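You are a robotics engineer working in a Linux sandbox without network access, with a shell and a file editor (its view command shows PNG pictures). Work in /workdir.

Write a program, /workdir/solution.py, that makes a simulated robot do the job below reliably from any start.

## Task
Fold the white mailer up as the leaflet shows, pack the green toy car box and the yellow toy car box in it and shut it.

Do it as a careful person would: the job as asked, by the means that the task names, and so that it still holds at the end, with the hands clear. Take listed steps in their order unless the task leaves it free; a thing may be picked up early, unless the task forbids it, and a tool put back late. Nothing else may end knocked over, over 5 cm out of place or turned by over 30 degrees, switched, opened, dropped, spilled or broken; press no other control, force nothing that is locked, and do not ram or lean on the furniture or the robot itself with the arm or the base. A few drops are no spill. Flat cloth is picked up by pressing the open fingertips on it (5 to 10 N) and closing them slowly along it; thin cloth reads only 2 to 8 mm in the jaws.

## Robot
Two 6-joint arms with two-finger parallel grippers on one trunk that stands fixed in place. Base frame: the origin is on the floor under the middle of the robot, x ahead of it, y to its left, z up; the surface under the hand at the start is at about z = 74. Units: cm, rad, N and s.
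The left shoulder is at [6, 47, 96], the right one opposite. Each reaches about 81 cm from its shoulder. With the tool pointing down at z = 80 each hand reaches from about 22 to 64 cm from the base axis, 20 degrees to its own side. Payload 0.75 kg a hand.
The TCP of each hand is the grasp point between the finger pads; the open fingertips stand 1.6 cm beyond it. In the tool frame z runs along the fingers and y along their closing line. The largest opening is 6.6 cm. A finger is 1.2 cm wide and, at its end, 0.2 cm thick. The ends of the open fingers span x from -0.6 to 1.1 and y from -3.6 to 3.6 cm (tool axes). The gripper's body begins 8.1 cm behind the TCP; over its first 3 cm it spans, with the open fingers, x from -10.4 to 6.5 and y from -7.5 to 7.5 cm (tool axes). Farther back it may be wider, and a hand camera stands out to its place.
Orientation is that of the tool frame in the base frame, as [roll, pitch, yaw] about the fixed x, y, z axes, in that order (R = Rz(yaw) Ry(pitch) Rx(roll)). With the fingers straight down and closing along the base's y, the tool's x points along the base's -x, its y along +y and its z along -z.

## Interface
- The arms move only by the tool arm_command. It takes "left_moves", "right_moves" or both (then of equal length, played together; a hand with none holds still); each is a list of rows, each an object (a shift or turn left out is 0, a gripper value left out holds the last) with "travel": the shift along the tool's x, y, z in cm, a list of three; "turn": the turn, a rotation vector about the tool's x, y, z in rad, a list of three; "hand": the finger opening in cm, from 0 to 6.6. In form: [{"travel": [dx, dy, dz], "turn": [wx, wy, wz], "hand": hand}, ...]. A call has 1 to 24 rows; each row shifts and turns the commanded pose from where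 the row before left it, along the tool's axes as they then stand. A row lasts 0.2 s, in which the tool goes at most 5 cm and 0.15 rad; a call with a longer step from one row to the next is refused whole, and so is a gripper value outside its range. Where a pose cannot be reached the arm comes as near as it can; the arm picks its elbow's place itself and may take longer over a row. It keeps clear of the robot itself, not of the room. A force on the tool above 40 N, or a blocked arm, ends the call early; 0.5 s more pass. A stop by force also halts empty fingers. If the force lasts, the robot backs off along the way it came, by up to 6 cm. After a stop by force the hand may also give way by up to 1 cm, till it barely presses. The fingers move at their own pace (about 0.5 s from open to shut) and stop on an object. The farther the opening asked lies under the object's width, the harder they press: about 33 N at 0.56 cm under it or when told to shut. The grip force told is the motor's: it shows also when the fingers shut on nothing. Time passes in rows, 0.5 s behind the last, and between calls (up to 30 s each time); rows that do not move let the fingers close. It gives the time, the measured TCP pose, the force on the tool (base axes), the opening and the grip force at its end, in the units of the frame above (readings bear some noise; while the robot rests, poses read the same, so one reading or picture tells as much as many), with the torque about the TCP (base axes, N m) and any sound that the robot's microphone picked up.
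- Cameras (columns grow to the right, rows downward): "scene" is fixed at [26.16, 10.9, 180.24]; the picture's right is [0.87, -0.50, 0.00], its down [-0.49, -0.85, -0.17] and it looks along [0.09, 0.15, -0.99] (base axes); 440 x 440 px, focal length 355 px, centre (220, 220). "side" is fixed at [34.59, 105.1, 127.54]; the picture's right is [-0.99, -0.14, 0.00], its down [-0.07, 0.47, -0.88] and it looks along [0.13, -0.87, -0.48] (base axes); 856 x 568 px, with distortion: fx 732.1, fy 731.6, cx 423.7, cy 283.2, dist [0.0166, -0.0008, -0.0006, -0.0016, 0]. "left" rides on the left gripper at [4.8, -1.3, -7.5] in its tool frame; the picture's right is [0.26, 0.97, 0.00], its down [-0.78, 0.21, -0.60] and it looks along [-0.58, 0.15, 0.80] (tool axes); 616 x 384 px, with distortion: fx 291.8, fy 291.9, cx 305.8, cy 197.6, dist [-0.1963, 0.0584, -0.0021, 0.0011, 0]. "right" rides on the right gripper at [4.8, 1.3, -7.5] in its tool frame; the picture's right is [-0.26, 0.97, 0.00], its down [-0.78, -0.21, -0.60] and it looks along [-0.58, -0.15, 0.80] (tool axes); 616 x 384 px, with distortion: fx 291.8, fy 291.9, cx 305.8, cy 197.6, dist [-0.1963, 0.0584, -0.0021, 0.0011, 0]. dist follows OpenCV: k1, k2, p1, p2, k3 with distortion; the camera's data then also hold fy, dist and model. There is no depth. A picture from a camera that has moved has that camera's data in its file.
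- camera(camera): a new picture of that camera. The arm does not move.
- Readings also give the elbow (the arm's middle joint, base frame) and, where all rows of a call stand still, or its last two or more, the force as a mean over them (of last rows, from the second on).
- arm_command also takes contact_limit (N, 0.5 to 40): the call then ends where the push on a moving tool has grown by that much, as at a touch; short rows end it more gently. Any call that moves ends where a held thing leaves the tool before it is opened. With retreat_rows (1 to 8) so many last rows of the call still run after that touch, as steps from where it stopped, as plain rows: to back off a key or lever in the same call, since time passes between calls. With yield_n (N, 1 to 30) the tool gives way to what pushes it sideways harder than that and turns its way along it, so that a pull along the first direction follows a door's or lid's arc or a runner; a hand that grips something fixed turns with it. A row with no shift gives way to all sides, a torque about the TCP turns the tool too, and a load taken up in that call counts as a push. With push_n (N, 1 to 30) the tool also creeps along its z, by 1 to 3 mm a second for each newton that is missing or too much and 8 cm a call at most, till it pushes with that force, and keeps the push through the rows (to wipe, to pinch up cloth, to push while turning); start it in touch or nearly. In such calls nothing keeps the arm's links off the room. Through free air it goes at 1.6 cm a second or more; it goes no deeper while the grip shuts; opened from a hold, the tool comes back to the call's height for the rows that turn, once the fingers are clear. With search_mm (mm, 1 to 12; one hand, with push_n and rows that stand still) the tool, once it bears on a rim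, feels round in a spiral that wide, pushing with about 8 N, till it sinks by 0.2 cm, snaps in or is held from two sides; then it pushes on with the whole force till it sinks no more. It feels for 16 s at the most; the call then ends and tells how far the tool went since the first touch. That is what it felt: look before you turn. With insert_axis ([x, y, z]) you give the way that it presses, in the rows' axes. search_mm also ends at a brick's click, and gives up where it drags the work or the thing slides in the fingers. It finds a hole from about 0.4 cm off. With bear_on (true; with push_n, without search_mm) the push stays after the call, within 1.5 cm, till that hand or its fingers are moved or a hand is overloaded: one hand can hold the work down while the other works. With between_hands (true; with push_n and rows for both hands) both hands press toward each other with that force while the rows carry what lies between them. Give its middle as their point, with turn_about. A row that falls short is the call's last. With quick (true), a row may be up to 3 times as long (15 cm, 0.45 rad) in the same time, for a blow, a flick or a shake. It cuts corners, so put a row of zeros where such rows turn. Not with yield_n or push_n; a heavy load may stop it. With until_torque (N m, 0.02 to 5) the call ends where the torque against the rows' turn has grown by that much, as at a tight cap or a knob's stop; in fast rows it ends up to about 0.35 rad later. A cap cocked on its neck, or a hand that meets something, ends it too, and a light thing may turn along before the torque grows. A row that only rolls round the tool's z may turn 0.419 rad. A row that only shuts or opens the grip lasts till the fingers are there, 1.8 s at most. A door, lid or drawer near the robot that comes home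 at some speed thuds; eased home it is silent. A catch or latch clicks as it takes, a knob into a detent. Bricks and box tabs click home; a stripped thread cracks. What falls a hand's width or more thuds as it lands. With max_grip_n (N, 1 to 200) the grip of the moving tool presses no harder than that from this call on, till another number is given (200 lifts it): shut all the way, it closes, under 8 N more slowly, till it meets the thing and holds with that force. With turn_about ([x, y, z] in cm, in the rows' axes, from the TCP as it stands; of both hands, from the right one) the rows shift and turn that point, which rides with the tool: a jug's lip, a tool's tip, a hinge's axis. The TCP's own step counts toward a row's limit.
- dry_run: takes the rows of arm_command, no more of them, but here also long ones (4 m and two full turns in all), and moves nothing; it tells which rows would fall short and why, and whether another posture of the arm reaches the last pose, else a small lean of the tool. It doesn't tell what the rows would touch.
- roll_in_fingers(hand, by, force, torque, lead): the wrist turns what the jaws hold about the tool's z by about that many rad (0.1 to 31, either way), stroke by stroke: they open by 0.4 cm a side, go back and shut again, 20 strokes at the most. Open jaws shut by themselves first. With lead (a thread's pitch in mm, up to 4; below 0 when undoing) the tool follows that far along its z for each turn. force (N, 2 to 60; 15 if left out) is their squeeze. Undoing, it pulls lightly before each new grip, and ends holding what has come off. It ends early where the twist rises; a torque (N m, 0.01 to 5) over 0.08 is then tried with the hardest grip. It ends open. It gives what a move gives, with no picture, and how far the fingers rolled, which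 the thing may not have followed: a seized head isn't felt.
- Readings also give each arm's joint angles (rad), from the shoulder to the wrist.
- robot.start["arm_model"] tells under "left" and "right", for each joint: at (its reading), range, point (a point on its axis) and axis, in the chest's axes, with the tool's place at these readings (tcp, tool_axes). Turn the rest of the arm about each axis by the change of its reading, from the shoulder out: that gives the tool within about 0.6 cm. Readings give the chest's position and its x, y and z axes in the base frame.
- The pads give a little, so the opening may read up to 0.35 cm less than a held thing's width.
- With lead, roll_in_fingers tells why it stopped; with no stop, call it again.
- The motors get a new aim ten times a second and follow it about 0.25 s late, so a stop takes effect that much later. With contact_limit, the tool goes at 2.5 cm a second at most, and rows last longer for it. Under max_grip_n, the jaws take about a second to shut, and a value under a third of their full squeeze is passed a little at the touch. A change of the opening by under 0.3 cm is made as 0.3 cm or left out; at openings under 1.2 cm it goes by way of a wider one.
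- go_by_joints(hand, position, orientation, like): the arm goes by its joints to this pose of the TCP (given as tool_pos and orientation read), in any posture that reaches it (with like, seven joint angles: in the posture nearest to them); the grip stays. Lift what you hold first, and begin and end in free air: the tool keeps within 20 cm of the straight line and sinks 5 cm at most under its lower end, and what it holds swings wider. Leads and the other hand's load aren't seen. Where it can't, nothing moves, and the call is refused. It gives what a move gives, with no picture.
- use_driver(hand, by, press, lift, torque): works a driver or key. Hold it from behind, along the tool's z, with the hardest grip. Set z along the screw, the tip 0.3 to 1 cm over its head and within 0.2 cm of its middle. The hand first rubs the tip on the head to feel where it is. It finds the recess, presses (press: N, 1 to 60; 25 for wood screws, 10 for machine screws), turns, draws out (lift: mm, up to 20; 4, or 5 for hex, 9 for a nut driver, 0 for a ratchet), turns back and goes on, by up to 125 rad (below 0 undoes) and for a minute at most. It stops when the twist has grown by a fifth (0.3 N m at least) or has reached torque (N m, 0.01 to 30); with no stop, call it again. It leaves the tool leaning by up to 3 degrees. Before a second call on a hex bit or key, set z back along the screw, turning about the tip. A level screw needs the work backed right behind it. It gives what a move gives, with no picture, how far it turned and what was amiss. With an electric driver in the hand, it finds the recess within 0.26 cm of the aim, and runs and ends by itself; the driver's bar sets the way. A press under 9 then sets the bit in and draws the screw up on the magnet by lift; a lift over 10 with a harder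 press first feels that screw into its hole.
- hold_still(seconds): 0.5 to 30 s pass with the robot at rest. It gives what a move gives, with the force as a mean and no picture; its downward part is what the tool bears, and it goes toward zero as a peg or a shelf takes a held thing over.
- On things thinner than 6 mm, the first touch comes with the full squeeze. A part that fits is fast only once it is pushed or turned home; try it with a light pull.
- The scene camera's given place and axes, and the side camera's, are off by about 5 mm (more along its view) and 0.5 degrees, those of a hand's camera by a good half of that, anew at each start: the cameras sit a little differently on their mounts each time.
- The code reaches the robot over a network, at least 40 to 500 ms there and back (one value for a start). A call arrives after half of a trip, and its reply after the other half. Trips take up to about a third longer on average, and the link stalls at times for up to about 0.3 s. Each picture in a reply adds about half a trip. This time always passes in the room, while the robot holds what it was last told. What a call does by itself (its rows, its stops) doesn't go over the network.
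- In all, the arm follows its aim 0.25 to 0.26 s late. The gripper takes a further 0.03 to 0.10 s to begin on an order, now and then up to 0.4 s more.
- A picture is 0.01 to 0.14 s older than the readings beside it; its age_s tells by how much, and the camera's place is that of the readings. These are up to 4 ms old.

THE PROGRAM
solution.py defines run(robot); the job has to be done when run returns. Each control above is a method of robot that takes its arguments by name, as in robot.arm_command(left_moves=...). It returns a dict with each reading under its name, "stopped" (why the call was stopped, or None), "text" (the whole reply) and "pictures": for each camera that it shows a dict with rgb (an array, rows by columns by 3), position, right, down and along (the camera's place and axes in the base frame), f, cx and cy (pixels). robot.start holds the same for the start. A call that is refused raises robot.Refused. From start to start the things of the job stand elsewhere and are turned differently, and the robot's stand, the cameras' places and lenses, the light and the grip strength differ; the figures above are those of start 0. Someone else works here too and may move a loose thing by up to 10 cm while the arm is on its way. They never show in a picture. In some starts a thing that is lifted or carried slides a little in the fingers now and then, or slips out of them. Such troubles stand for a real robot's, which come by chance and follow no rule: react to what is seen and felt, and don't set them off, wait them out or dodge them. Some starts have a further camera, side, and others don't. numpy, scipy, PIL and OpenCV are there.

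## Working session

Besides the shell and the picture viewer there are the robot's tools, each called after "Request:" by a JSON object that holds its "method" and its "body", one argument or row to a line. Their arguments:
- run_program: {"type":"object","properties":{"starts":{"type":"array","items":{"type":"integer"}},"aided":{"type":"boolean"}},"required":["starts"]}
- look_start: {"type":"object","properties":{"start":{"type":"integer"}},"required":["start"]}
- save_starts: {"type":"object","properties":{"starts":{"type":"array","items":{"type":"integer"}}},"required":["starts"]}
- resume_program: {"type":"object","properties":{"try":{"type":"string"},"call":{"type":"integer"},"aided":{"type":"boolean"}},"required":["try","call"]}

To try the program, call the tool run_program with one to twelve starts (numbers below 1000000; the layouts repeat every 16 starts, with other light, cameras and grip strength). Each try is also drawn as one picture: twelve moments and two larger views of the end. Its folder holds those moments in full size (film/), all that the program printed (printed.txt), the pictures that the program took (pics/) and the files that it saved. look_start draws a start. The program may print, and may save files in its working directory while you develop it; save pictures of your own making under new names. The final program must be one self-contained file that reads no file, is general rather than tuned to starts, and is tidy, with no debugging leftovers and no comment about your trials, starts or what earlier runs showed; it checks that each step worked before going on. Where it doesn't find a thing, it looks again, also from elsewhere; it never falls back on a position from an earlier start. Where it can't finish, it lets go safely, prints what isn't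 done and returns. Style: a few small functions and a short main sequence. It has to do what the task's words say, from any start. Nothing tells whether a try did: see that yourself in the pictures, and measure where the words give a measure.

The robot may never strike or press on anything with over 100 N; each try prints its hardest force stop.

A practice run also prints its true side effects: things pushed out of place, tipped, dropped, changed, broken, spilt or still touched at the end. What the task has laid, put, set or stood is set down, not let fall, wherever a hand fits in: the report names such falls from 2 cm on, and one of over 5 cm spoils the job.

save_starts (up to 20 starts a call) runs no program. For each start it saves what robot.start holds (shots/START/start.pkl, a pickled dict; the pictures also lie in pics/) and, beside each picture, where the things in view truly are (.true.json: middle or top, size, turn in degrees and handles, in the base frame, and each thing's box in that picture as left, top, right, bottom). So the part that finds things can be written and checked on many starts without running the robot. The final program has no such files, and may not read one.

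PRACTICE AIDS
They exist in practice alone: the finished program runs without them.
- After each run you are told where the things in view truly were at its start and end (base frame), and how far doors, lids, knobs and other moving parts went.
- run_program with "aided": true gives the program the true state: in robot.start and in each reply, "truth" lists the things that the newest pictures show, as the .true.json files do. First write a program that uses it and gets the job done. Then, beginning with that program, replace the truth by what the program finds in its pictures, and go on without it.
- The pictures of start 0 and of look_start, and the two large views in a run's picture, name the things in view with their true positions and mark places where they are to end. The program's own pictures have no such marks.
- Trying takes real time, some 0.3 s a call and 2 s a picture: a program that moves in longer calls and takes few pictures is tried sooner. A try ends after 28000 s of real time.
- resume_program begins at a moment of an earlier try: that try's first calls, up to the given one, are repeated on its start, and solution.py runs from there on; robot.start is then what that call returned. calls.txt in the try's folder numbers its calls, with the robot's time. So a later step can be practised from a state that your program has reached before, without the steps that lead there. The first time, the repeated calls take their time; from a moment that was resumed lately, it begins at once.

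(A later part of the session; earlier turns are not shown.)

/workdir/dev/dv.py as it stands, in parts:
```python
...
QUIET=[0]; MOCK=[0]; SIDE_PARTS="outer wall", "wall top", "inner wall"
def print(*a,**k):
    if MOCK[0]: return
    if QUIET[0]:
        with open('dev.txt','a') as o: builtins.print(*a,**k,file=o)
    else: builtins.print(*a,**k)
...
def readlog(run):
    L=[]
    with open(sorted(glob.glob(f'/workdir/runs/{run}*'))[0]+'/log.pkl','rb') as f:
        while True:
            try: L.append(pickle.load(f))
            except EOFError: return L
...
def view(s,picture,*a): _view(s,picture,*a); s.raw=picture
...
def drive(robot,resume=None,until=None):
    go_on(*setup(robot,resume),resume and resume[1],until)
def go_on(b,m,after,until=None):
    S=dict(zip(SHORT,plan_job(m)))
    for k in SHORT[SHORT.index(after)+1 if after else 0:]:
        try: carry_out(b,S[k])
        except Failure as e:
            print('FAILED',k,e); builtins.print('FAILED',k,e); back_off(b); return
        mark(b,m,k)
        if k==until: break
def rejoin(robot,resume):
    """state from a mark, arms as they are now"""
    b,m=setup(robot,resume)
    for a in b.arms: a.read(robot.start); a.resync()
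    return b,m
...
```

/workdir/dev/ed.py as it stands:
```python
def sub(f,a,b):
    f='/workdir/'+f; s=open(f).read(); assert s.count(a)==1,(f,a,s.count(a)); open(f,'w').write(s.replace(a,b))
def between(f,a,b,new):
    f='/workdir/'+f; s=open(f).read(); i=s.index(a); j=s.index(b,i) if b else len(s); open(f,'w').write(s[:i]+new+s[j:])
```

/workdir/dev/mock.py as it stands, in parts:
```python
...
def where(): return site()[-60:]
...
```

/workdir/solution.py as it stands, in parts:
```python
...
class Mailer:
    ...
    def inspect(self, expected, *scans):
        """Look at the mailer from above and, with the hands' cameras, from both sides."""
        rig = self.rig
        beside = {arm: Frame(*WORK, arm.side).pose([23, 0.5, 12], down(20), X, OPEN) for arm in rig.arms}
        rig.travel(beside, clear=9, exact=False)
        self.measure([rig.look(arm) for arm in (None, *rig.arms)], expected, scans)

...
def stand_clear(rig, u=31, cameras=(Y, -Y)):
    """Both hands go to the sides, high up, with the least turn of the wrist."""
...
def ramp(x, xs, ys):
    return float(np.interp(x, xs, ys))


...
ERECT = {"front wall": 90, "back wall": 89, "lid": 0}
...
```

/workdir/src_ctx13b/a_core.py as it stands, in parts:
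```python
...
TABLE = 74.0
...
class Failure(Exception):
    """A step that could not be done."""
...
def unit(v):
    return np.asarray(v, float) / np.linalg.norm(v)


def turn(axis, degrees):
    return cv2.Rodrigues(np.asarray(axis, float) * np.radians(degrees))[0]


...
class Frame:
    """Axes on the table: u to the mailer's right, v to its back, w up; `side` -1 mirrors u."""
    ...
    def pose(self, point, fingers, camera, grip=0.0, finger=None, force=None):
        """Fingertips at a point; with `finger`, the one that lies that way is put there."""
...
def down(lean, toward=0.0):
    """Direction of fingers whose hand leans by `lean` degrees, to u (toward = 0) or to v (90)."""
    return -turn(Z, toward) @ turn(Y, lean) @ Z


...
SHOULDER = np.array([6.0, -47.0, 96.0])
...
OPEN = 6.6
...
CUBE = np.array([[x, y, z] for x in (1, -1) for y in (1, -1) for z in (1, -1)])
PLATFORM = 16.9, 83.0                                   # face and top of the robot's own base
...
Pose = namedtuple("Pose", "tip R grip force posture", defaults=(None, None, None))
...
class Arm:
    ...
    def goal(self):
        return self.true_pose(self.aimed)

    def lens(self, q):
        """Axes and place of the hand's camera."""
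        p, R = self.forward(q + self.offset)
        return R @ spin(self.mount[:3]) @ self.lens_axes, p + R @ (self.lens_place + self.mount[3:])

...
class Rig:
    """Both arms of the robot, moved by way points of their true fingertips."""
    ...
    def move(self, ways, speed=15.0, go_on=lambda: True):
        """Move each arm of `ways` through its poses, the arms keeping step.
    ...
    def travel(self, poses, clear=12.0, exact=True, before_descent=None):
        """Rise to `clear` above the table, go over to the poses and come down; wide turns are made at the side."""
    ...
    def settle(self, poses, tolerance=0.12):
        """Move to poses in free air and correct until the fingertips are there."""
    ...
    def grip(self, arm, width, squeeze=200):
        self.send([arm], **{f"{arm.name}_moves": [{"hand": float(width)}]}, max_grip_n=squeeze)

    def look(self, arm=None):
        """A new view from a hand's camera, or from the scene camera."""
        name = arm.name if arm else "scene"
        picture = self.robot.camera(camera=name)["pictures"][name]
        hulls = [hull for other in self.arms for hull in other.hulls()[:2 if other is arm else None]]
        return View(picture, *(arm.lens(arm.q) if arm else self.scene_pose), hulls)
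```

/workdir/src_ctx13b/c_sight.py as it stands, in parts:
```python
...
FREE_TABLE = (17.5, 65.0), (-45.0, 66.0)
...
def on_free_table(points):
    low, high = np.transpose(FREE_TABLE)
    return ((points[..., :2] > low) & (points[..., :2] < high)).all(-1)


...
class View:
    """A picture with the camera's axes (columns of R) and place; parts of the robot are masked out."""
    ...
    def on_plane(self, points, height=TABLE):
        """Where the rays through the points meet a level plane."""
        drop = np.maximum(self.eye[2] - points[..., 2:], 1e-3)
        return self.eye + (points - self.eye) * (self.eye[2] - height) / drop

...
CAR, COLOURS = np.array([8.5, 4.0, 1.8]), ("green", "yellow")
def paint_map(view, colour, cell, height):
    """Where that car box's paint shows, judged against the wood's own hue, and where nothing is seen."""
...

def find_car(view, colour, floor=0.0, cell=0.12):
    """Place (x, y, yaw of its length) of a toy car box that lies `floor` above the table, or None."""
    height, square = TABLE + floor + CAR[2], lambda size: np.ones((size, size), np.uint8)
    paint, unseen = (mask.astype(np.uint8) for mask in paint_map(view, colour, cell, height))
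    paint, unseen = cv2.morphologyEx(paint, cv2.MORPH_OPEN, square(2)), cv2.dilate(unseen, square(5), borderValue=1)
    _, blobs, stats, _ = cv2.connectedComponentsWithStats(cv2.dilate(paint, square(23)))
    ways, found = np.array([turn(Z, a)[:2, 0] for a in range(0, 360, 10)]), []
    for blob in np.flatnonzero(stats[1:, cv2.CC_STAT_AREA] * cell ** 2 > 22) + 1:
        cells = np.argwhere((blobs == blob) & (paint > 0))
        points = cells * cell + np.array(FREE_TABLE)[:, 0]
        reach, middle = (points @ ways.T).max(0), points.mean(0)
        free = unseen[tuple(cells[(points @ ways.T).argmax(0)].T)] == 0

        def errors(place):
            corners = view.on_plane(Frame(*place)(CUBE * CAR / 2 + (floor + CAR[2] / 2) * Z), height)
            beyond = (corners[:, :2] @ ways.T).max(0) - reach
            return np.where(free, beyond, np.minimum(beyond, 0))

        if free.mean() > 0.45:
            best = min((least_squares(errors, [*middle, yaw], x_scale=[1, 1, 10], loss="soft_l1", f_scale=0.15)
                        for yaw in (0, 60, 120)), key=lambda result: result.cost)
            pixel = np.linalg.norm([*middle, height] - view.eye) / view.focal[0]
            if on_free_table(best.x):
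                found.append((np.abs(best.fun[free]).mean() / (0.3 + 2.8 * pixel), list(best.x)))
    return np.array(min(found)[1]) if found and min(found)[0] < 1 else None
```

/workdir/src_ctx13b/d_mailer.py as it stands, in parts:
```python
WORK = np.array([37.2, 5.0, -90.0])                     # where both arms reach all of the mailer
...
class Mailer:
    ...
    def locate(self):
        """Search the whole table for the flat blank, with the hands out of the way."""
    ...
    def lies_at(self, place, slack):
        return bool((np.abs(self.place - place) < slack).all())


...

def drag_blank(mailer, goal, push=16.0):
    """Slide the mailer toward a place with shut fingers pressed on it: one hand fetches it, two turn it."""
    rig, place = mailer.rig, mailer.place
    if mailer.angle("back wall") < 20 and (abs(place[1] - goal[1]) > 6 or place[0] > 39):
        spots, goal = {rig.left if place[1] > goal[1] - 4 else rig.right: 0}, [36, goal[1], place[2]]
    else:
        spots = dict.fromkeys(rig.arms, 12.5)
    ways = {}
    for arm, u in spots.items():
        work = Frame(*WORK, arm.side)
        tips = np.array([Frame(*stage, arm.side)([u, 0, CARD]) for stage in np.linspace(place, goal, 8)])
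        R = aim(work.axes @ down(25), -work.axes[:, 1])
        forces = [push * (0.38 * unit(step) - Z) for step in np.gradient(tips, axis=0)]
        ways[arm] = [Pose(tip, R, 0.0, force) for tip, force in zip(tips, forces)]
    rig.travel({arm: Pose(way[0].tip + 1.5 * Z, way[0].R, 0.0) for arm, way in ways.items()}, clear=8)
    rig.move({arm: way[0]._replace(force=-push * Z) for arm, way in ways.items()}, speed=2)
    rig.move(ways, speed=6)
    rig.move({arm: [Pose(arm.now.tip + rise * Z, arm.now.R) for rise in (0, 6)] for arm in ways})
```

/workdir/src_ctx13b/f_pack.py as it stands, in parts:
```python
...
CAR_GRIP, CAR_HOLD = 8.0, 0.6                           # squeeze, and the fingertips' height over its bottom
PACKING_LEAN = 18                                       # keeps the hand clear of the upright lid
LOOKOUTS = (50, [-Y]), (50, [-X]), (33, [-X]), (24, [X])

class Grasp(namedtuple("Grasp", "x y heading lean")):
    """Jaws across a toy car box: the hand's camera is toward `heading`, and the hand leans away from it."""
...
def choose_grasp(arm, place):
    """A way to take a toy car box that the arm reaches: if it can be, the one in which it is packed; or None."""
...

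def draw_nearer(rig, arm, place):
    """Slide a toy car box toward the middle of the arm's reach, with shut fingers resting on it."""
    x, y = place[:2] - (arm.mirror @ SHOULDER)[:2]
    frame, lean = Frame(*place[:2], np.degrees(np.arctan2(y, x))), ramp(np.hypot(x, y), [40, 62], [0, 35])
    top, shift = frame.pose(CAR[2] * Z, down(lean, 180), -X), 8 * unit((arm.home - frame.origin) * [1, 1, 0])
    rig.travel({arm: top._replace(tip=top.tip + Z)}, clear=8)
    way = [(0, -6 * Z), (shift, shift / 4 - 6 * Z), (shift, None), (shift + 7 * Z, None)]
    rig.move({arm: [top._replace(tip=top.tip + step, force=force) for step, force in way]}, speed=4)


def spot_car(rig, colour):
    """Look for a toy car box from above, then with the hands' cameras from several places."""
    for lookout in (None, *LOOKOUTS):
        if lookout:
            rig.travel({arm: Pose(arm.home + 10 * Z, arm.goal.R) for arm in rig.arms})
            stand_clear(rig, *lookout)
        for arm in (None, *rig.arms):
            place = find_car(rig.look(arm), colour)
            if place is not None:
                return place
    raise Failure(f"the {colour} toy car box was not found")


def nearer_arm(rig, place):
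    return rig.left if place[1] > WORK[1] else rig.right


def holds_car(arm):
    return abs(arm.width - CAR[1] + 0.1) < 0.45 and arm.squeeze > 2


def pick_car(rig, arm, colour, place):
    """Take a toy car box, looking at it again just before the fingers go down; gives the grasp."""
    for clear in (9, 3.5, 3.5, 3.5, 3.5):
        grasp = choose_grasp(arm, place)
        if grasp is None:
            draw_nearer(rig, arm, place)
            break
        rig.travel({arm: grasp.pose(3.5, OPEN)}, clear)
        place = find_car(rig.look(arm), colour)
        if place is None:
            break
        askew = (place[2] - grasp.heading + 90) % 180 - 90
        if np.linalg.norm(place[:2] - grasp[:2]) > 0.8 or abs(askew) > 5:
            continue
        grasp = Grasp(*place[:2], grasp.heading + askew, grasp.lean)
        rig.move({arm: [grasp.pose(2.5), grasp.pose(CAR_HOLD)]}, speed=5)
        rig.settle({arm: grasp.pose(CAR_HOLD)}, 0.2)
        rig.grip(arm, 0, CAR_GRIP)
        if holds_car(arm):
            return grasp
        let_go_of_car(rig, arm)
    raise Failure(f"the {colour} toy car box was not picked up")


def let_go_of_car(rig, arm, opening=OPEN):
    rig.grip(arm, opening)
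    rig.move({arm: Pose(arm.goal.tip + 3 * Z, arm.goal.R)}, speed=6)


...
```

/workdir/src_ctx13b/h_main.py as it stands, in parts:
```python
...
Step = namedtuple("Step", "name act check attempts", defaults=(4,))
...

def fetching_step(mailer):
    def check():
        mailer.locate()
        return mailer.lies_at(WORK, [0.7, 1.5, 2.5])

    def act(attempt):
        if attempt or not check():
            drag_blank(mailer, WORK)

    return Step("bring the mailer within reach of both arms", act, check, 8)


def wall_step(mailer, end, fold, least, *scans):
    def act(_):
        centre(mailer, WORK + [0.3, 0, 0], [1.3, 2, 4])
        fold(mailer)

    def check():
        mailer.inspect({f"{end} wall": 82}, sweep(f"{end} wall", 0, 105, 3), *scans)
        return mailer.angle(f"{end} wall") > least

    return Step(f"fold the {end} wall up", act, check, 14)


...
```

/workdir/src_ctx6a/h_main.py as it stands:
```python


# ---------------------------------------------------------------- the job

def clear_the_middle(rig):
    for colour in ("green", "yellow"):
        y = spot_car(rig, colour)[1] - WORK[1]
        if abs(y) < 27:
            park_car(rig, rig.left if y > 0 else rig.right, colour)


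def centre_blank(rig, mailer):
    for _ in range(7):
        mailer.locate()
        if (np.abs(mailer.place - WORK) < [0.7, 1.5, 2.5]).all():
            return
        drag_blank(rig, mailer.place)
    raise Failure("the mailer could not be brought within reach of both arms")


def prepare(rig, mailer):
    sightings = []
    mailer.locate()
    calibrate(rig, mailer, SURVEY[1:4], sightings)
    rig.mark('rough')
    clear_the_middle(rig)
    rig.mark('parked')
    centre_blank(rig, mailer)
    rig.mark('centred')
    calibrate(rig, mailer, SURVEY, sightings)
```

```bash
cd /workdir && cp -r src src_ctx14a && python - <<'E'
import sys; sys.path.insert(0,'dev')
from ed import *
between('src/f_pack.py','def draw_nearer','def spot_car','''def on_car(arm, place, back=0.0, grip=0.0):
    """Fingertips on a toy car box, or `back` from it; the hand leans toward the shoulder, or away from the base."""
    car, (x, y), gap = Frame(*place), place[:2] - (arm.mirror @ SHOULDER)[:2], place[0] - PLATFORM[0]
    spot = car(np.clip(max(5 - gap, 0) * X @ car.axes, 0.7 - CAR / 2, CAR / 2 - 0.7))
    yaw, lean = (0, 28) if gap < 11 else (np.degrees(np.arctan2(y, x)), ramp(np.hypot(x, y), [40, 62], [0, -35]))
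    return Frame(*spot[:2], yaw).pose(CAR[2] * Z - back * down(lean), down(lean), -X, grip)


def draw_nearer(rig, arm, place):
    """Slide a toy car box toward the middle of the arm's reach, with shut fingers resting on it; gives its place."""
    top, shift = on_car(arm, place), 9 * unit((arm.home - place) * [1, 0.5, 0])
    rig.move({arm: [on_car(arm, place, back) for back in (3, 1)]}, speed=4)
    way = [(0, -6 * Z), (shift, shift / 4 - 6 * Z), (shift, None), (shift + 5 * Z, None)]
    rig.move({arm: [top._replace(tip=top.tip + step, force=force) for step, force in way]}, speed=4)
    return place + shift


''')
between('src/f_pack.py','def pick_car','def let_go_of_car','''def pick_car(rig, arm, colour, place):
    """Take a toy car box, looking at it again just before the fingers go down; gives the grasp."""
    for clear in [9] + 7 * [3.5]:
        grasp = choose_grasp(arm, place)
        rig.travel({arm: grasp.pose(3.5, OPEN) if grasp else on_car(arm, place, 5, OPEN)}, clear)
        aimed, place = place, find_car(rig.look(arm), colour)
        if place is None:
            break
        askew = (place[2] - aimed[2] + 90) % 180 - 90
        if np.linalg.norm(place[:2] - aimed[:2]) > 0.8 or abs(askew) > 5:
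            continue
        if grasp is None:
            place = draw_nearer(rig, arm, place)
            continue
        grasp = Grasp(*place[:2], grasp.heading + askew, grasp.lean)
        rig.move({arm: [grasp.pose(2.5), grasp.pose(CAR_HOLD)]}, speed=5)
        rig.settle({arm: grasp.pose(CAR_HOLD)}, 0.2)
        rig.grip(arm, 0, CAR_GRIP)
        if holds_car(arm):
            return grasp
        let_go_of_car(rig, arm)
    raise Failure(f"the {colour} toy car box was not picked up")


''')
sub('src/f_pack.py','LOOKOUTS = (50, [-Y]), (50, [-X]), (33, [-X]), (24, [X])','LOOKOUTS = (50, [-Y]), (50, [-X]), (33, [-X]), (24, [X]), (38, [Y + X])')
sub('src/c_sight.py','free.mean() > 0.45','free.mean() > 0.4')
sub('src/c_sight.py','on_free_table(best.x)','on_free_table(best.x + X)')
sub('src/a_core.py','''        return View(picture, *(arm.lens(arm.q) if arm else self.scene_pose), hulls)''','''        platform = np.where(CUBE > 0, [PLATFORM[0] - 1, 60, PLATFORM[1]], [0, -60, PLATFORM[1] - 2])
        return View(picture, *(arm.lens(arm.q) if arm else self.scene_pose), hulls + [platform])''')
E
cat > dev/t_near.py <<'E'
import sys; sys.path.insert(0,'/workdir/dev')
from dv import *
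import dv
def run(robot):
    b,m=rejoin(robot,('074_start72','lside')); c=b.robot; QUIET[0]=0
    f0=dv.find_car
    def fc(view,colour,*a):
        r=f0(view,colour,*a); t=c.T.get(colour+' toy car box',{}); print(c.n,'find',view.eye.round(),r,t.get('centre'),t.get('yaw'))
        im=np.array(view.raw['rgb'])[...,::-1].copy(); im[view.hidden>0,2]=200; cv2.imwrite(f'v{c.n}.jpg',im); return r
    dv.find_car=fc
    for lookout in LOOKOUTS:
        b.travel({arm: Pose(arm.home + 10 * Z, arm.goal.R) for arm in b.arms}); stand_clear(b,*lookout)
        for arm in (None,*b.arms): fc(b.look(arm),'green')
    m.inspect(ERECT)
    go_on(b,m,'lside','green')
E
cp dev/t_near.py solution.py
```

```text
(no output)
```

Request:
{"method": "resume_program", "body": {
  "try": "073_start72",
  "call": 651,
  "aided": true
}}

```text
start 72: the program ran to its end; ended at 1670 s after 145 calls; force stops 0; side effects: none; picture: runs/076_start72/film.png
truly, at the start (base frame, cm): white mailer middle [38.4, 18.1, 74.1], turned -68.0 degrees; green toy car box middle [29.3, 42.7, 74.9], turned 19.0 degrees; white mailer inside top [38.8, 18.3, 74.3], turned -68.0 degrees; yellow toy car box middle [33.1, -3.0, 74.9], turned -9.0 degrees; white mailer right front ear middle [34.9, 4.9, 74.1], turned to -0.0 degrees (shut 90.0, open 0.0); white mailer front wall middle [30.6, 15.0, 74.1], turned to 0.0 degrees (shut 90.0, open 0.0); white mailer right outer wall middle [42.9, 7.1, 74.1], turned to -0.0 degrees (shut 90.0, open 0.0); white mailer right wall top middle [44.2, 4.0, 74.1], turned to 0.0 degrees (shut 90.0, open 0.0); white mailer right inner wall middle [45.5, 0.9, 74.1], turned to 0.0 degrees (shut 90.0, open 0.0); white mailer left inner wall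 middle [31.4, 35.4, 74.1], turned to 0.0 degrees (shut 90.0, open 0.0); white mailer left wall top middle [32.6, 32.3, 74.1], turned to 0.0 degrees (shut 90.0, open 0.0); white mailer right back ear middle [50.2, 11.2, 74.1], turned to 0.0 degrees (shut 90.0, open 0.0); white mailer left outer wall middle [33.9, 29.2, 74.1], turned to -0.0 degrees (shut 90.0, open 0.0); white mailer left front ear middle [26.6, 25.1, 74.1], turned to -0.0 degrees (shut 90.0, open 0.0); white mailer left back ear middle [42.0, 31.4, 74.1], turned to 0.0 degrees (shut 90.0, open 0.0); white mailer back wall middle [46.3, 21.4, 74.1], turned to -0.0 degrees (shut 90.0, open 0.0)
truly, at the end (base frame, cm): white mailer middle [37.5, 4.9, 74.1], turned -90.0 degrees; green toy car box middle [37.9, 7.6, 75.2], turned -180.0 degrees; white mailer inside top [37.9, 4.9, 74.3], turned -90.0 degrees; yellow toy car box middle [50.7, -25.3, 74.9], turned 171.0 degrees; white mailer right lid wing middle [43.0, -5.1, 85.5], turned to 0.0 degrees (shut 90.0, open 0.0); white mailer left lid wing middle [42.9, 14.8, 85.5], turned to 0.1 degrees (shut 90.0, open 0.0); white mailer right wall top middle [37.5, -3.6, 80.2], turned to 93.0 degrees (shut 90.0, open 0.0); white mailer left wall top middle [37.5, 13.4, 80.2], turned to 93.7 degrees (shut 90.0, open 0.0); white mailer right outer wall middle [37.5, -4.0, 77.2], turned to 89.6 degrees (shut 90.0, open 0.0); white mailer left outer wall middle [37.5, 13.7, 77.2], turned to 89.6 degrees (shut 90.0, open 0.0); white mailer right inner wall middle [37.5, -3.3, 77.2], turned to 86.3 degrees (shut 90.0, open 0.0); white mailer right back ear middle [40.5, -3.6, 77.1], turned to 89.5 degrees (shut 90.0, open 0.0); white mailer right front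 ear middle [34.5, -3.6, 77.1], turned to 89.5 degrees (shut 90.0, open 0.0); white mailer left back ear middle [40.5, 13.4, 77.1], turned to 89.5 degrees (shut 90.0, open 0.0); white mailer left inner wall middle [37.5, 13.0, 77.2], turned to 85.6 degrees (shut 90.0, open 0.0); white mailer left front ear middle [34.4, 13.4, 77.1], turned to 89.5 degrees (shut 90.0, open 0.0)
truly, parts that move: white mailer right front ear turns from 90 (shut) to 0 (open) degrees: -0 at the start, -74.4 to 172 on the way, 89.5 at the end; white mailer front wall turns from 90 (shut) to 0 (open) degrees: 0 at the start, 0 to 159.6 on the way, 90 at the end; white mailer right outer wall turns from 90 (shut) to 0 (open) degrees: -0 at the start, -0.1 to 90.6 on the way, 89.6 at the end; white mailer right wall top turns from 90 (shut) to 0 (open) degrees: 0 at the start, 0 to 98.2 on the way, 93 at the end; white mailer right inner wall turns from 90 (shut) to 0 (open) degrees: 0 at the start, -0.1 to 109 on the way, 86.3 at the end; white mailer left inner wall turns from 90 (shut) to 0 (open) degrees: 0 at the start, 0 to 109.7 on the way, 85.6 at the end; white mailer left wall top turns from 90 (shut) to 0 (open) degrees: 0 at the start, 0 to 98.8 on the way, 93.7 at the end; white mailer right back ear turns from 90 (shut) to 0 (open) degrees: 0 at the start, -47.4 to 171.1 on the way, 89.5 at the end
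18.0
520 find [ 36.  54. 105.] None [19.7, 42.1, 74.9] 18.0
521 find [ 36. -44. 105.] None [19.7, 42.1, 74.9] 18.0
531 find [  4.  11. 209.] None [19.7, 42.1, 74.9] 18.0
532 find [ 42.  51. 107.] None [19.7, 42.1, 74.9] 18.0
533 find [ 41. -41. 107.] None [19.7, 42.1, 74.9] 18.0
541 find [  4.  11. 209.] None [19.7, 42.1, 74.9] 18.0
542 find [ 42.  34. 107.] None [19.7, 42.1, 74.9] 18.0
543 find [ 41. -23. 107.] None [19.7, 42.1, 74.9] 18.0
549 find [  4.  11. 209.] None [19.7, 42.1, 74.9] 18.0
550 find [ 39.  33. 106.] None [19.7, 42.1, 74.9] 18.0
551 find [ 40. -23. 106.] None [19.7, 42.1, 74.9] 18.0
556 find [  4.  11. 209.] None [19.7, 42.1, 74.9] 18.0
557 find [ 42.  47. 107.] None [19.7, 42.1, 74.9] 18.0
558 find [ 43. -37. 107.] None [19.7, 42.1, 74.9] 18.0
562 SEEN [ 37.5   4.9 -90. ]  lbe90+10 lwt94 low90 liw86 bw90 lfe90+8 fw90 riw86 rwt93 rfe90+9 row90 rbe90+8
563 find [  4.  11. 209.] None [19.7, 42.1, 74.9] 18.0
564 find [36. 35. 93.] None [19.7, 42.1, 74.9] 18.0
565 find [ 37. -25.  93.] None [19.7, 42.1, 74.9] 18.0
570 find [  4.  11. 209.] None [19.7, 42.1, 74.9] 18.0
571 find [ 36.  54. 105.] None [19.7, 42.1, 74.9] 18.0
572 find [ 36. -44. 105.] None [19.7, 42.1, 74.9] 18.0
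580 find [  4.  11. 209.] None [19.7, 42.1, 74.9] 18.0
581 find [ 42.  51. 107.] None [19.7, 42.1, 74.9] 18.0
582 find [ 41. -41. 107.] None [19.7, 42.1, 74.9] 18.0
589 find [  4.  11. 209.] None [19.7, 42.1, 74.9] 18.0
590 find [ 42.  34. 107.] None [19.7, 42.1, 74.9] 18.0
591 find [ 41. -23. 107.] None [19.7, 42.1, 74.9] 18.0
596 find [  4.  11. 209.] None [19.7, 42.1, 74.9] 18.0
597 find [ 39.  33. 106.] None [19.7, 42.1, 74.9] 18.0
598 find [ 40. -23. 106.] None [19.7, 42.1, 74.9] 18.0
603 find [  4.  11. 209.] None [19.7, 42.1, 74.9] 18.0
604 find [ 43.  47. 107.] None [19.7, 42.1, 74.9] 18.0
605 find [ 43. -37. 107.] None [19.7, 42.1, 74.9] 18.0
pack the green toy car box: the green toy car box was not found
605 BACKOFF pack_car:149>spot_car:64
614 SEEN [ 37.5   4.9 -90. ]  
621 find [  4.  11. 209.] None [19.7, 42.1, 74.9] 18.0
622 find [37. 23. 95.] None [19.7, 42.1, 74.9] 18.0
623 find [ 37. -26.  92.] [19.21 41.12 10.  ] [19.7, 42.1, 74.9] 18.0
629 find [24. 40. 90.] [ 19.73  42.16 197.07] [19.7, 42.1, 74.9] 18.0
632 find [24. 41. 90.] [19.67 42.2  16.33] [19.7, 42.1, 74.9] 18.0
637 find [27. 37. 87.] [ 27.36  38.49 197.95] [27.2, 38.3, 74.9] 18.0
646 find [40.  9. 92.] [38.32  8.02  0.  ] [38.1, 7.5, 82.8] 180.0
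658 SEEN [ 37.5   4.9 -90. ]  
MARK green 659
```

```bash
cd /workdir && cp solution_073.py solution.py; python - <<'E'
import cv2,numpy as np
d='runs/076_start72/'
r=lambda n:cv2.imread(d+f'v{n}.jpg')
S=np.hstack([cv2.resize(r(n)[190:290,115:215],(246,246),interpolation=cv2.INTER_CUBIC) for n in(570,580,589,596,603)])
H=[cv2.resize(r(n),(410,256)) for n in(571,581,590,597,604,629)]
cv2.imwrite('view/a.png',np.vstack([S,np.hstack(H[:3]),np.hstack(H[3:])]))
E
```

```text
(no output)
```

View /workdir/view/a.png

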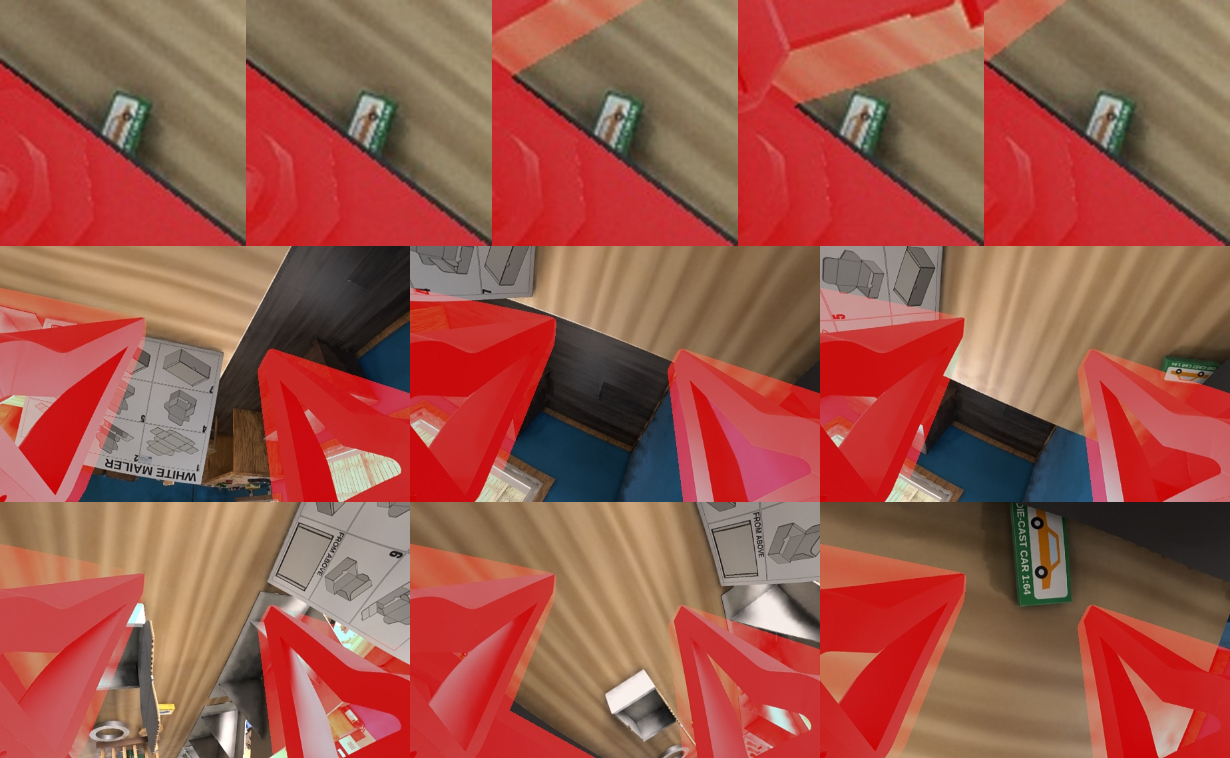

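```bash
cd /workdir && cat > /tmp/a.py <<'E'
import sys; sys.path.insert(0,'/workdir/dev')
from dv import *
import dv
from builtins import print
st=pickle.load(open('/workdir/runs/074_start72/state/lside.pkl','rb'))
fs=sorted(glob.glob('/workdir/runs/076_start72/pics/*scene.png')); print(len(fs))
ls=dv.least_squares
def spy(f,*a,**k):
    r=ls(f,*a,**k); fr=sys._getframe(2).f_locals; print('   ',r.x,round(r.cost,3),fr['free'].mean().round(2),np.abs(r.fun[fr['free']]).mean().round(2)); return r
dv.least_squares=spy
ims=[]
for f in fs[1:6]:
    pic=json.load(open(f[:-4]+'.json')); pic['rgb']=cv2.imread(f)[...,::-1]
    v=View(pic,*st['mailer'][2],[np.where(CUBE > 0, [PLATFORM[0] - 1, 60, PLATFORM[1]], [0, -60, PLATFORM[1] - 2])])
    print(f[-14:],find_car(v,'green'))
    p,u=paint_map(v,'green',.12,75.8); ims.append((p*255+u*100).astype(np.uint8)[:90,680:770])
cv2.imwrite('/workdir/view/a.png',cv2.resize(np.hstack(ims),None,fx=2,fy=2,interpolation=0))
E
python /tmp/a.py
```

```text
17
    [21.94 40.51  0.  ] 9.575 1.0 1.92
    [21.4  39.74 57.93] 9.646 1.0 1.92
    [ 22.05  40.77 148.85] 9.826 1.0 1.95
/727_scene.png None
    [21.96 40.52  0.  ] 9.598 1.0 1.92
    [21.4  39.74 57.93] 9.669 1.0 1.92
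    [ 21.99  40.83 148.73] 9.835 1.0 1.96
/737_scene.png None
    [21.94 40.51  0.  ] 9.686 1.0 1.94
    [21.44 39.77 60.16] 9.764 1.0 1.94
    [ 22.03  40.84 147.93] 9.911 1.0 1.97
/745_scene.png None
    [21.93 40.49  0.  ] 9.829 1.0 1.96
    [21.4  39.64 59.59] 9.881 1.0 1.96
    [ 21.97  40.78 147.93] 10.041 1.0 1.99
/752_scene.png None
    [21.93 40.49  0.  ] 9.627 1.0 1.93
    [21.44 39.77 60.16] 9.705 1.0 1.93
    [ 22.04  40.78 148.85] 9.879 1.0 1.96
/756_scene.png None
```

View /workdir/view/a.png

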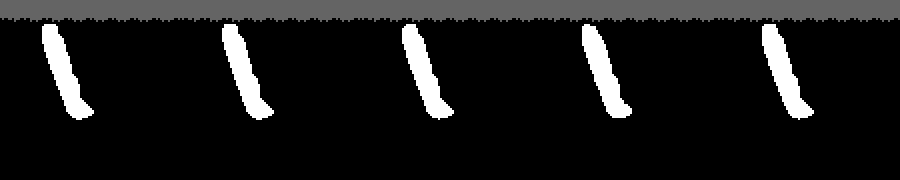

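```bash
cd /workdir && python - <<'E'
import sys; sys.path.insert(0,'dev')
from ed import *
between('src/c_sight.py','def find_car',None,'''def paint_patches(view, colour, height, cell=0.12):
    """The points of each sizeable patch of that car box's paint, and which of them do not border on the unseen."""
    square = lambda size: np.ones((size, size), np.uint8)
    paint, unseen = (mask.astype(np.uint8) for mask in paint_map(view, colour, cell, height))
    paint, unseen = cv2.morphologyEx(paint, cv2.MORPH_OPEN, square(2)), cv2.dilate(unseen, square(5), borderValue=1)
    _, blobs, stats, _ = cv2.connectedComponentsWithStats(cv2.dilate(paint, square(23)))
    for blob in np.flatnonzero(stats[1:, cv2.CC_STAT_AREA] * cell ** 2 > 22) + 1:
        cells = np.argwhere((blobs == blob) & (paint > 0))
        yield cells * cell + np.array(FREE_TABLE)[:, 0], unseen[tuple(cells.T)] == 0


def find_car(view, colour, floor=0.0):
    """Place (x, y, yaw of its length) of a toy car box that lies `floor` above the table, or None."""
    height, ways, found = TABLE + floor + CAR[2], np.array([turn(Z, a)[:2, 0] for a in range(0, 360, 10)]), []
    for points, in_sight in paint_patches(view, colour, height):
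        reach, free, middle = (points @ ways.T).max(0), in_sight[(points @ ways.T).argmax(0)], points.mean(0)

        def errors(place):
            corners = view.on_plane(Frame(*place)(CUBE * CAR / 2 + (floor + CAR[2] / 2) * Z), height)
            beyond = (corners[:, :2] @ ways.T).max(0) - reach
            return np.where(free, beyond, np.minimum(beyond, 0))

        if free.mean() > 0.4:
            best = min((least_squares(errors, [*middle, yaw], x_scale=[1, 1, 10], loss="soft_l1", f_scale=0.15)
                        for yaw in (0, 60, 120)), key=lambda result: result.cost)
            pixel = np.linalg.norm([*middle, height] - view.eye) / view.focal[0]
            if on_free_table(best.x + X):
                found.append((np.abs(best.fun[free]).mean() / (0.3 + 2.8 * pixel), list(best.x)))
    return np.array(min(found)[1]) if found and min(found)[0] < 1 else None


def glimpse_car(views, colour):
    """The rough place of a toy car box that shows only in part: the patch of paint on which most views agree."""
    middles = [points.mean(0) for view in views for points, _ in paint_patches(view, colour, TABLE + CAR[2])]
    if not middles:
        raise Failure(f"the {colour} toy car box was not found")
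    return np.r_[middles[(cdist(middles, middles) < 4).sum(1).argmax()], 0]
''')
between('src/f_pack.py','def spot_car','def nearer_arm','''def spot_car(rig, colour):
    """Look for a toy car box from above, then with the hands' cameras from several places."""
    views = []
    for lookout in (None, *LOOKOUTS):
        if lookout:
            rig.travel({arm: Pose(arm.home + 10 * Z, arm.goal.R) for arm in rig.arms})
            stand_clear(rig, *lookout)
        for arm in (None, *rig.arms):
            views.append(rig.look(arm))
            place = find_car(views[-1], colour)
            if place is not None:
                return place
    return glimpse_car(views, colour)


''')
sub('src/f_pack.py',', (38, [Y + X])','')
E
cat > /tmp/b.py <<'E'
import sys; sys.path.insert(0,'/workdir/dev')
from dv import *
from builtins import print
# patches in the start pictures against the truth
for k in range(16):
    st=pickle.load(open(f'/workdir/shots/{k}/start.pkl','rb')); T={}
    for f in glob.glob(f'/workdir/shots/{k}/pics/*.true.json'): T.update({x['name']:x for x in json.load(open(f))['things'] if 'centre' in x})
    class R: start=st; camera=lambda s,camera:st
    b=Rig(R()); o=[]
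    for a in (None,*b.arms):
        v=b.look(a)
        for c in COLOURS:
            t=np.array(T[c+' toy car box']['centre'][:2]); r=find_car(v,c)
            P=[(p.mean(0),len(p)*.0144) for p,_ in paint_patches(v,c,75.8)]
            o.append(f"{a.name[0] if a else 's'}{c[0]}:"+('-' if r is None else f'{np.linalg.norm(r[:2]-t):.1f}')+''.join('+' if np.linalg.norm(m-t)<5 else f'!{m.round()}{A:.0f}' for m,A in P))
    print(k,*o)
E
python /tmp/b.py; python dev/summ.py 074_start67 | head -20 | cut -c1-200
```

```text
0 sg:0.8+ sy:- lg:1.0+ ly:- rg:- ry:0.2+
1 sg:- sy:- lg:0.5+ ly:- rg:- ry:1.9+
2 sg:0.8+ sy:-+ lg:- ly:- rg:- ry:4.2+
3 sg:0.7+ sy:1.2+ lg:1.1+ ly:- rg:- ry:1.9+
4 sg:1.2+ sy:1.2+ lg:0.8+ ly:- rg:- ry:-
5 sg:- sy:- lg:4.7+ ly:- rg:- ry:2.0![34. -9.]8
6 sg:0.6+ sy:- lg:1.1+ ly:- rg:- ry:2.9+
7 sg:1.6+ sy:- lg:2.0+ ly:- rg:- ry:4.3+
8 sg:0.6+ sy:1.4+ lg:0.8+ ly:- rg:- ry:1.3+
9 sg:2.5+ sy:- lg:0.1+ ly:- rg:- ry:1.3+
10 sg:0.7+ sy:- lg:- ly:- rg:- ry:1.7+
11 sg:1.6+ sy:- lg:1.6+ ly:- rg:- ry:2.7+
12 sg:- sy:- lg:1.6+ ly:- rg:- ry:2.0+
13 sg:2.3+ sy:2.9+ lg:0.6+ ly:- rg:- ry:0.6+
14 sg:- sy:- lg:3.5+ ly:- rg:- ry:2.0+
15 sg:1.2+ sy:- lg:1.6+ ly:- rg:- ry:1.3+
074_start67 <survey1 21> <parkg 52> 
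  the yellow toy car box was not picked up B59 pick_car:89
  <parky 90> <fetch 160> <survey2 198> flick fw5/0 
  the wall's edge slipped off the finger B216 fold_front_wall:96
  [36.9 6.3 -85] fw5 [37.4 4.9 -90] flick fw24/0 [37.9 4.5 -88] rfe-38 fw87 lfe-38 <front 273> flick rbe18/0 [38.6 4.1 -87] lbe-9+9 bw81 rbe-6+6 <back 332> [38.7 3.9 -87] bw60 rbe95 rfe93 fw80 <rears 
```

```bash
cd /workdir && cat > dev/drags.py <<'E'
import sys; sys.path.insert(0,'/workdir/dev')
from dv import *
from builtins import print
for pat in sys.argv[1:]:
  for d in sorted(glob.glob(f'/workdir/runs/{pat}*')):
    r=os.path.basename(d)
    if not os.path.exists(d+'/log.pkl'): continue
    L=readlog(r); o=[]; prev=False
    for i,l in enumerate(L):
        now='drag_blank' in l['site']
        if now and not prev: o.append(f"{l['n']}{(l['place']-WORK).round(1)}".replace('  ',' '))
        if prev and not now:
            p=l['place']; nxt=next((x['place'] for x in L[i:] if not np.allclose(x['place'],p)),p); last=(nxt-WORK).round(1)
        prev=now
    if o: print(r,*o,'->',last)
E
python dev/drags.py 074 071 | cut -c1-260; cat dev/tr.py
```

```text
074_start67 93[-3.1 15.3 37.2] 103[-0.4 1.2 39.3] 113[ 0.8 -0.4 11.6] 123[ 0.9 -0.4 6. ] 132[ 0.9 -0.5 5.1] 141[ 0.7 -0.4 4.1] 151[ 0.7 -0.4 3.4] 227[0. 1.2 4.8] -> [ 0.5 -0.2 -0. ]
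074_start72 47[ 1.6 13.1 22.1] 57[-0.6 0.4 25. ] 70[ 0.1 -0.4 3.2] 180[-0.1 1.1 4.3] -> [ 0.7 -0.2 -0.2]
071_start41 51[-0.4 16.3 15.9] 62[-0.4 -0. 19.2] 73[-0.1 -0.5 3.9] 154[ 0.3 -1.  4.2] -> [ 0.6 -0.9  2.6]
071_start50 48[ 0.2 15.6 -26.1] 61[ 0.1  1.1 -23. ] 72[ 0.4 0.8 -7.9] 82[ 0.5 0.6 -3.9] -> [ 0.5  0.1 -1.5]
071_start51 50[-3.5 15. 36.9] 60[-3.3 14.8 37. ] 71[-0.1 0.3 39.3] 83[ 0.7 -0.9 8.5] 92[ 0.5 -0.7 3.2] -> [-0.1 -0.3 -0.5]
071_start52 50[ -1.8 15.5 -25.5] 61[ -0.  0.3 -22.3] 73[ 0.3 0.7 -6.3] 83[ 0.4 0.6 -3.2] 294[ 1.7 -0.9 -5. ] -> [1.7 0.4 0.5]
071_start53 68[ 2. 15.2 33.9] 79[ 0.1 0.8 36. ] 90[ 0.4 -0.9 8.1] 99[ 0.5 -0.7 4. ] 184[ 0.7 -0.6 4.5] -> [ 0.6 -0.6  2.9]
071_start54 70[-2.8 15.9 29.9] 80[-0.8 0.3 33.1] 90[ 0.2 -0.7 8.1] 172[ 0.9 -1.1 5.5] -> [ 0.6 -0.1  0.1]
071_start56 66[ 1.5 12.9 21.8] 76[-0.2 0.2 24.6] 87[ 0.3 -0.1 4.5] 169[ 0.7 -0.4 4.3] -> [ 0.8 -0.5  2.5]
071_start57 47[-0.2 16.3 15.5] 58[-0.7 0.6 19.5] 68[ 0.1 -0.6 3.5] 150[ 0.5 -1.1 4.5] -> [ 0.6 -0.6  3. ]
071_start58 50[ 0.3 14.8 -23. ] 60[ -0.1  0.3 -19.3] 72[ 0.4 0.6 -4.8] 81[ 0.3 0.4 -2.7] -> [ 0.2  0.2 -2.1]
071_start59 51[ -4.  17. -16.7] 62[ -0.6  0.1 -12.3] 143[-0.4 2.2 -0.5] -> [ 0.9 -0.  -0.4]
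071_start60 46[ -1.  10.8 -31.6] 56[ -0.2  0.2 -29. ] 67[ 0.1 0.5 -8.1] 79[ 0.3 0.4 -3.5] 161[ 0.1 2.5 -0.4] -> [ 0.7  0.1 -0.7]
071_start62 50[-4.8 9.1 -6.5] 60[-0.4 0. -4. ] 137[-0.5 2.1 3. ] -> [ 0.7 -0.  -0. ]
"""trace of tips in the TRUE mailer frame if known: tr.py run from to [pattern]"""
import sys; sys.path.insert(0,'/workdir/dev')
from dv import *
a=sys.argv; start=re.search(r'start(\d+)',sorted(glob.glob(f'/workdir/runs/{a[1]}*'))[0])[1]
st=pickle.load(open(sorted(glob.glob(f'/workdir/runs/*_start{start}/state/*.pkl'))[-1],'rb'))
A={h:Arm(h,st['start']) for h in('left','right')}; f=lambda p,d=1:' '.join(f'{x:.{d}f}' for x in p)
for l in readlog(a[1]):
    if l['kind']!='arm_command' or not int(a[2])<=l['n']<=int(a[3]) or len(a)>4 and not re.search(a[4],l['site']): continue
    o=''; F=Frame(*l['place'])
    for h,m in A.items():
        m.read(l['r']); m.offset,m.aimed,_=l['arms'][h]
        if h+'_moves' in l['kw']:
            p=m.now; e=(p.tip-m.goal.tip)@F.axes; z=p.R[:,2]@F.axes
            o+=f" |{h[0]}{len(l['kw'][h+'_moves'])} {f(F.local(p.tip))} L{np.degrees(np.arctan2(-z[0],-z[2])):.0f} w{m.width:.2f} g{m.squeeze:.0f} F {f(m.force@F.axes,0)}"+(f" err {f(e)}" if np.abs(e).max()>.35 else '')
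    print(l['n'],l['site'].split('>')[-2 if 'against' in l['site'] else -1].split(':')[-1],o,'STOP'*bool(l['r']['stopped']),l['r'].get('heard') or '')
```

```bash
cd /workdir && python - <<'E'
import sys; sys.path.insert(0,'dev')
from ed import *
between('src/h_main.py','def fetching_step','def wall_step','''def fetching_step(mailer):
    def in_place(slack):
        mailer.locate()
        return mailer.lies_at(WORK, slack)

    def act(_):
        for _ in range(5):
            if in_place([0.7, 1.5, 2.5]):
                return
            drag_blank(mailer, WORK)

    return Step("bring the mailer within reach of both arms", act, partial(in_place, [1.2, 2, 4]))


''')
sub('src/d_mailer.py','''        spots = dict.fromkeys(rig.arms, 12.5)
''','''        lag = ramp(goal[2] - place[2], [-40, -4, 4, 40], [-9, -2, 2, 9])         # of the card behind the hands
        spots, goal = dict.fromkeys(rig.arms, 12.5), goal + [0, 0, lag]
''')
L=[l.split() for l in open('runs/073_start69/calls.txt') if l[0].isdigit()]
cams=[int(l[0]) for l in L if l[3]=='camera']; print(cams)
t=[float(l[1]) for l in L]
print([(int(l[0]),round(t[i]-t[i-1],1)) for i,l in enumerate(L) if 425<int(l[0])<520])
E
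```

```text
[3, 6, 7, 10, 11, 14, 15, 18, 20, 21, 22, 23, 29, 39, 40, 41, 43, 53, 63, 72, 83, 92, 94, 96, 97, 99, 100, 103, 104, 107, 108, 111, 112, 116, 117, 120, 121, 124, 125, 127, 129, 135, 158, 159, 160, 172, 173, 174, 179, 228, 229, 230, 233, 261, 262, 263, 268, 296, 297, 298, 301, 321, 322, 323, 328, 375, 376, 377, 380, 401, 402, 403, 408, 462, 463, 464, 465, 471, 474, 480, 484, 491, 494, 495, 496, 497, 502, 505, 510, 514, 521, 524, 525, 526, 537, 553, 554, 555, 566, 582, 583, 584, 589, 628, 629, 630]
[(426, 3.3), (427, 1.0), (428, 1.0), (429, 3.2), (430, 1.3), (431, 1.3), (432, 1.3), (433, 1.8), (434, 1.1), (435, 0.8), (436, 0.8), (437, 1.7), (438, 1.5), (439, 1.0), (440, 2.2), (441, 1.0), (442, 1.0), (443, 1.4), (444, 1.7), (445, 1.0), (446, 1.8), (447, 1.0), (448, 2.0), (449, 2.0), (450, 2.0), (451, 2.1), (452, 2.0), (453, 2.0), (454, 2.0), (455, 1.2), (456, 1.0), (457, 1.8), (458, 3.4), (459, 5.7), (460, 2.3), (461, 1.2), (462, 0.1), (463, 0.1), (464, 0.2), (465, 6.4), (466, 1.5), (467, 5.5), (468, 2.5), (469, 4.7), (470, 1.0), (471, 0.2), (472, 1.1), (473, 0.8), (474, 0.1), (475, 1.5), (476, 2.3), (477, 1.1), (478, 5.4), (479, 3.0), (480, 0.1), (481, 3.1), (482, 0.8), (483, 0.8), (484, 0.1), (485, 2.2), (486, 1.2), (487, 1.3), (488, 1.2), (489, 1.2), (490, 1.0), (491, 0.1), (492, 2.6), (493, 4.2), (494, 0.1), (495, 0.2), (496, 0.1), (497, 2.1), (498, 1.4), (499, 4.0), (500, 4.0), (501, 1.0), (502, 0.1), (503, 1.1), (504, 0.8), (505, 0.1), (506, 1.5), (507, 2.4), (508, 1.0), (509, 3.0), (510, 0.1), (511, 3.1), (512, 0.8), (513, 0.8), (514, 0.1), (515, 2.2), (516, 1.2), (517, 1.3), (518, 1.2), (519, 1.3)]
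```

```bash
cd /workdir && cat > solution.py <<'E'
import sys; sys.path.insert(0,'/workdir/dev')
from dv import *
def run(robot): drive(robot,None,'survey2')
E
```

```text
(no output)
```

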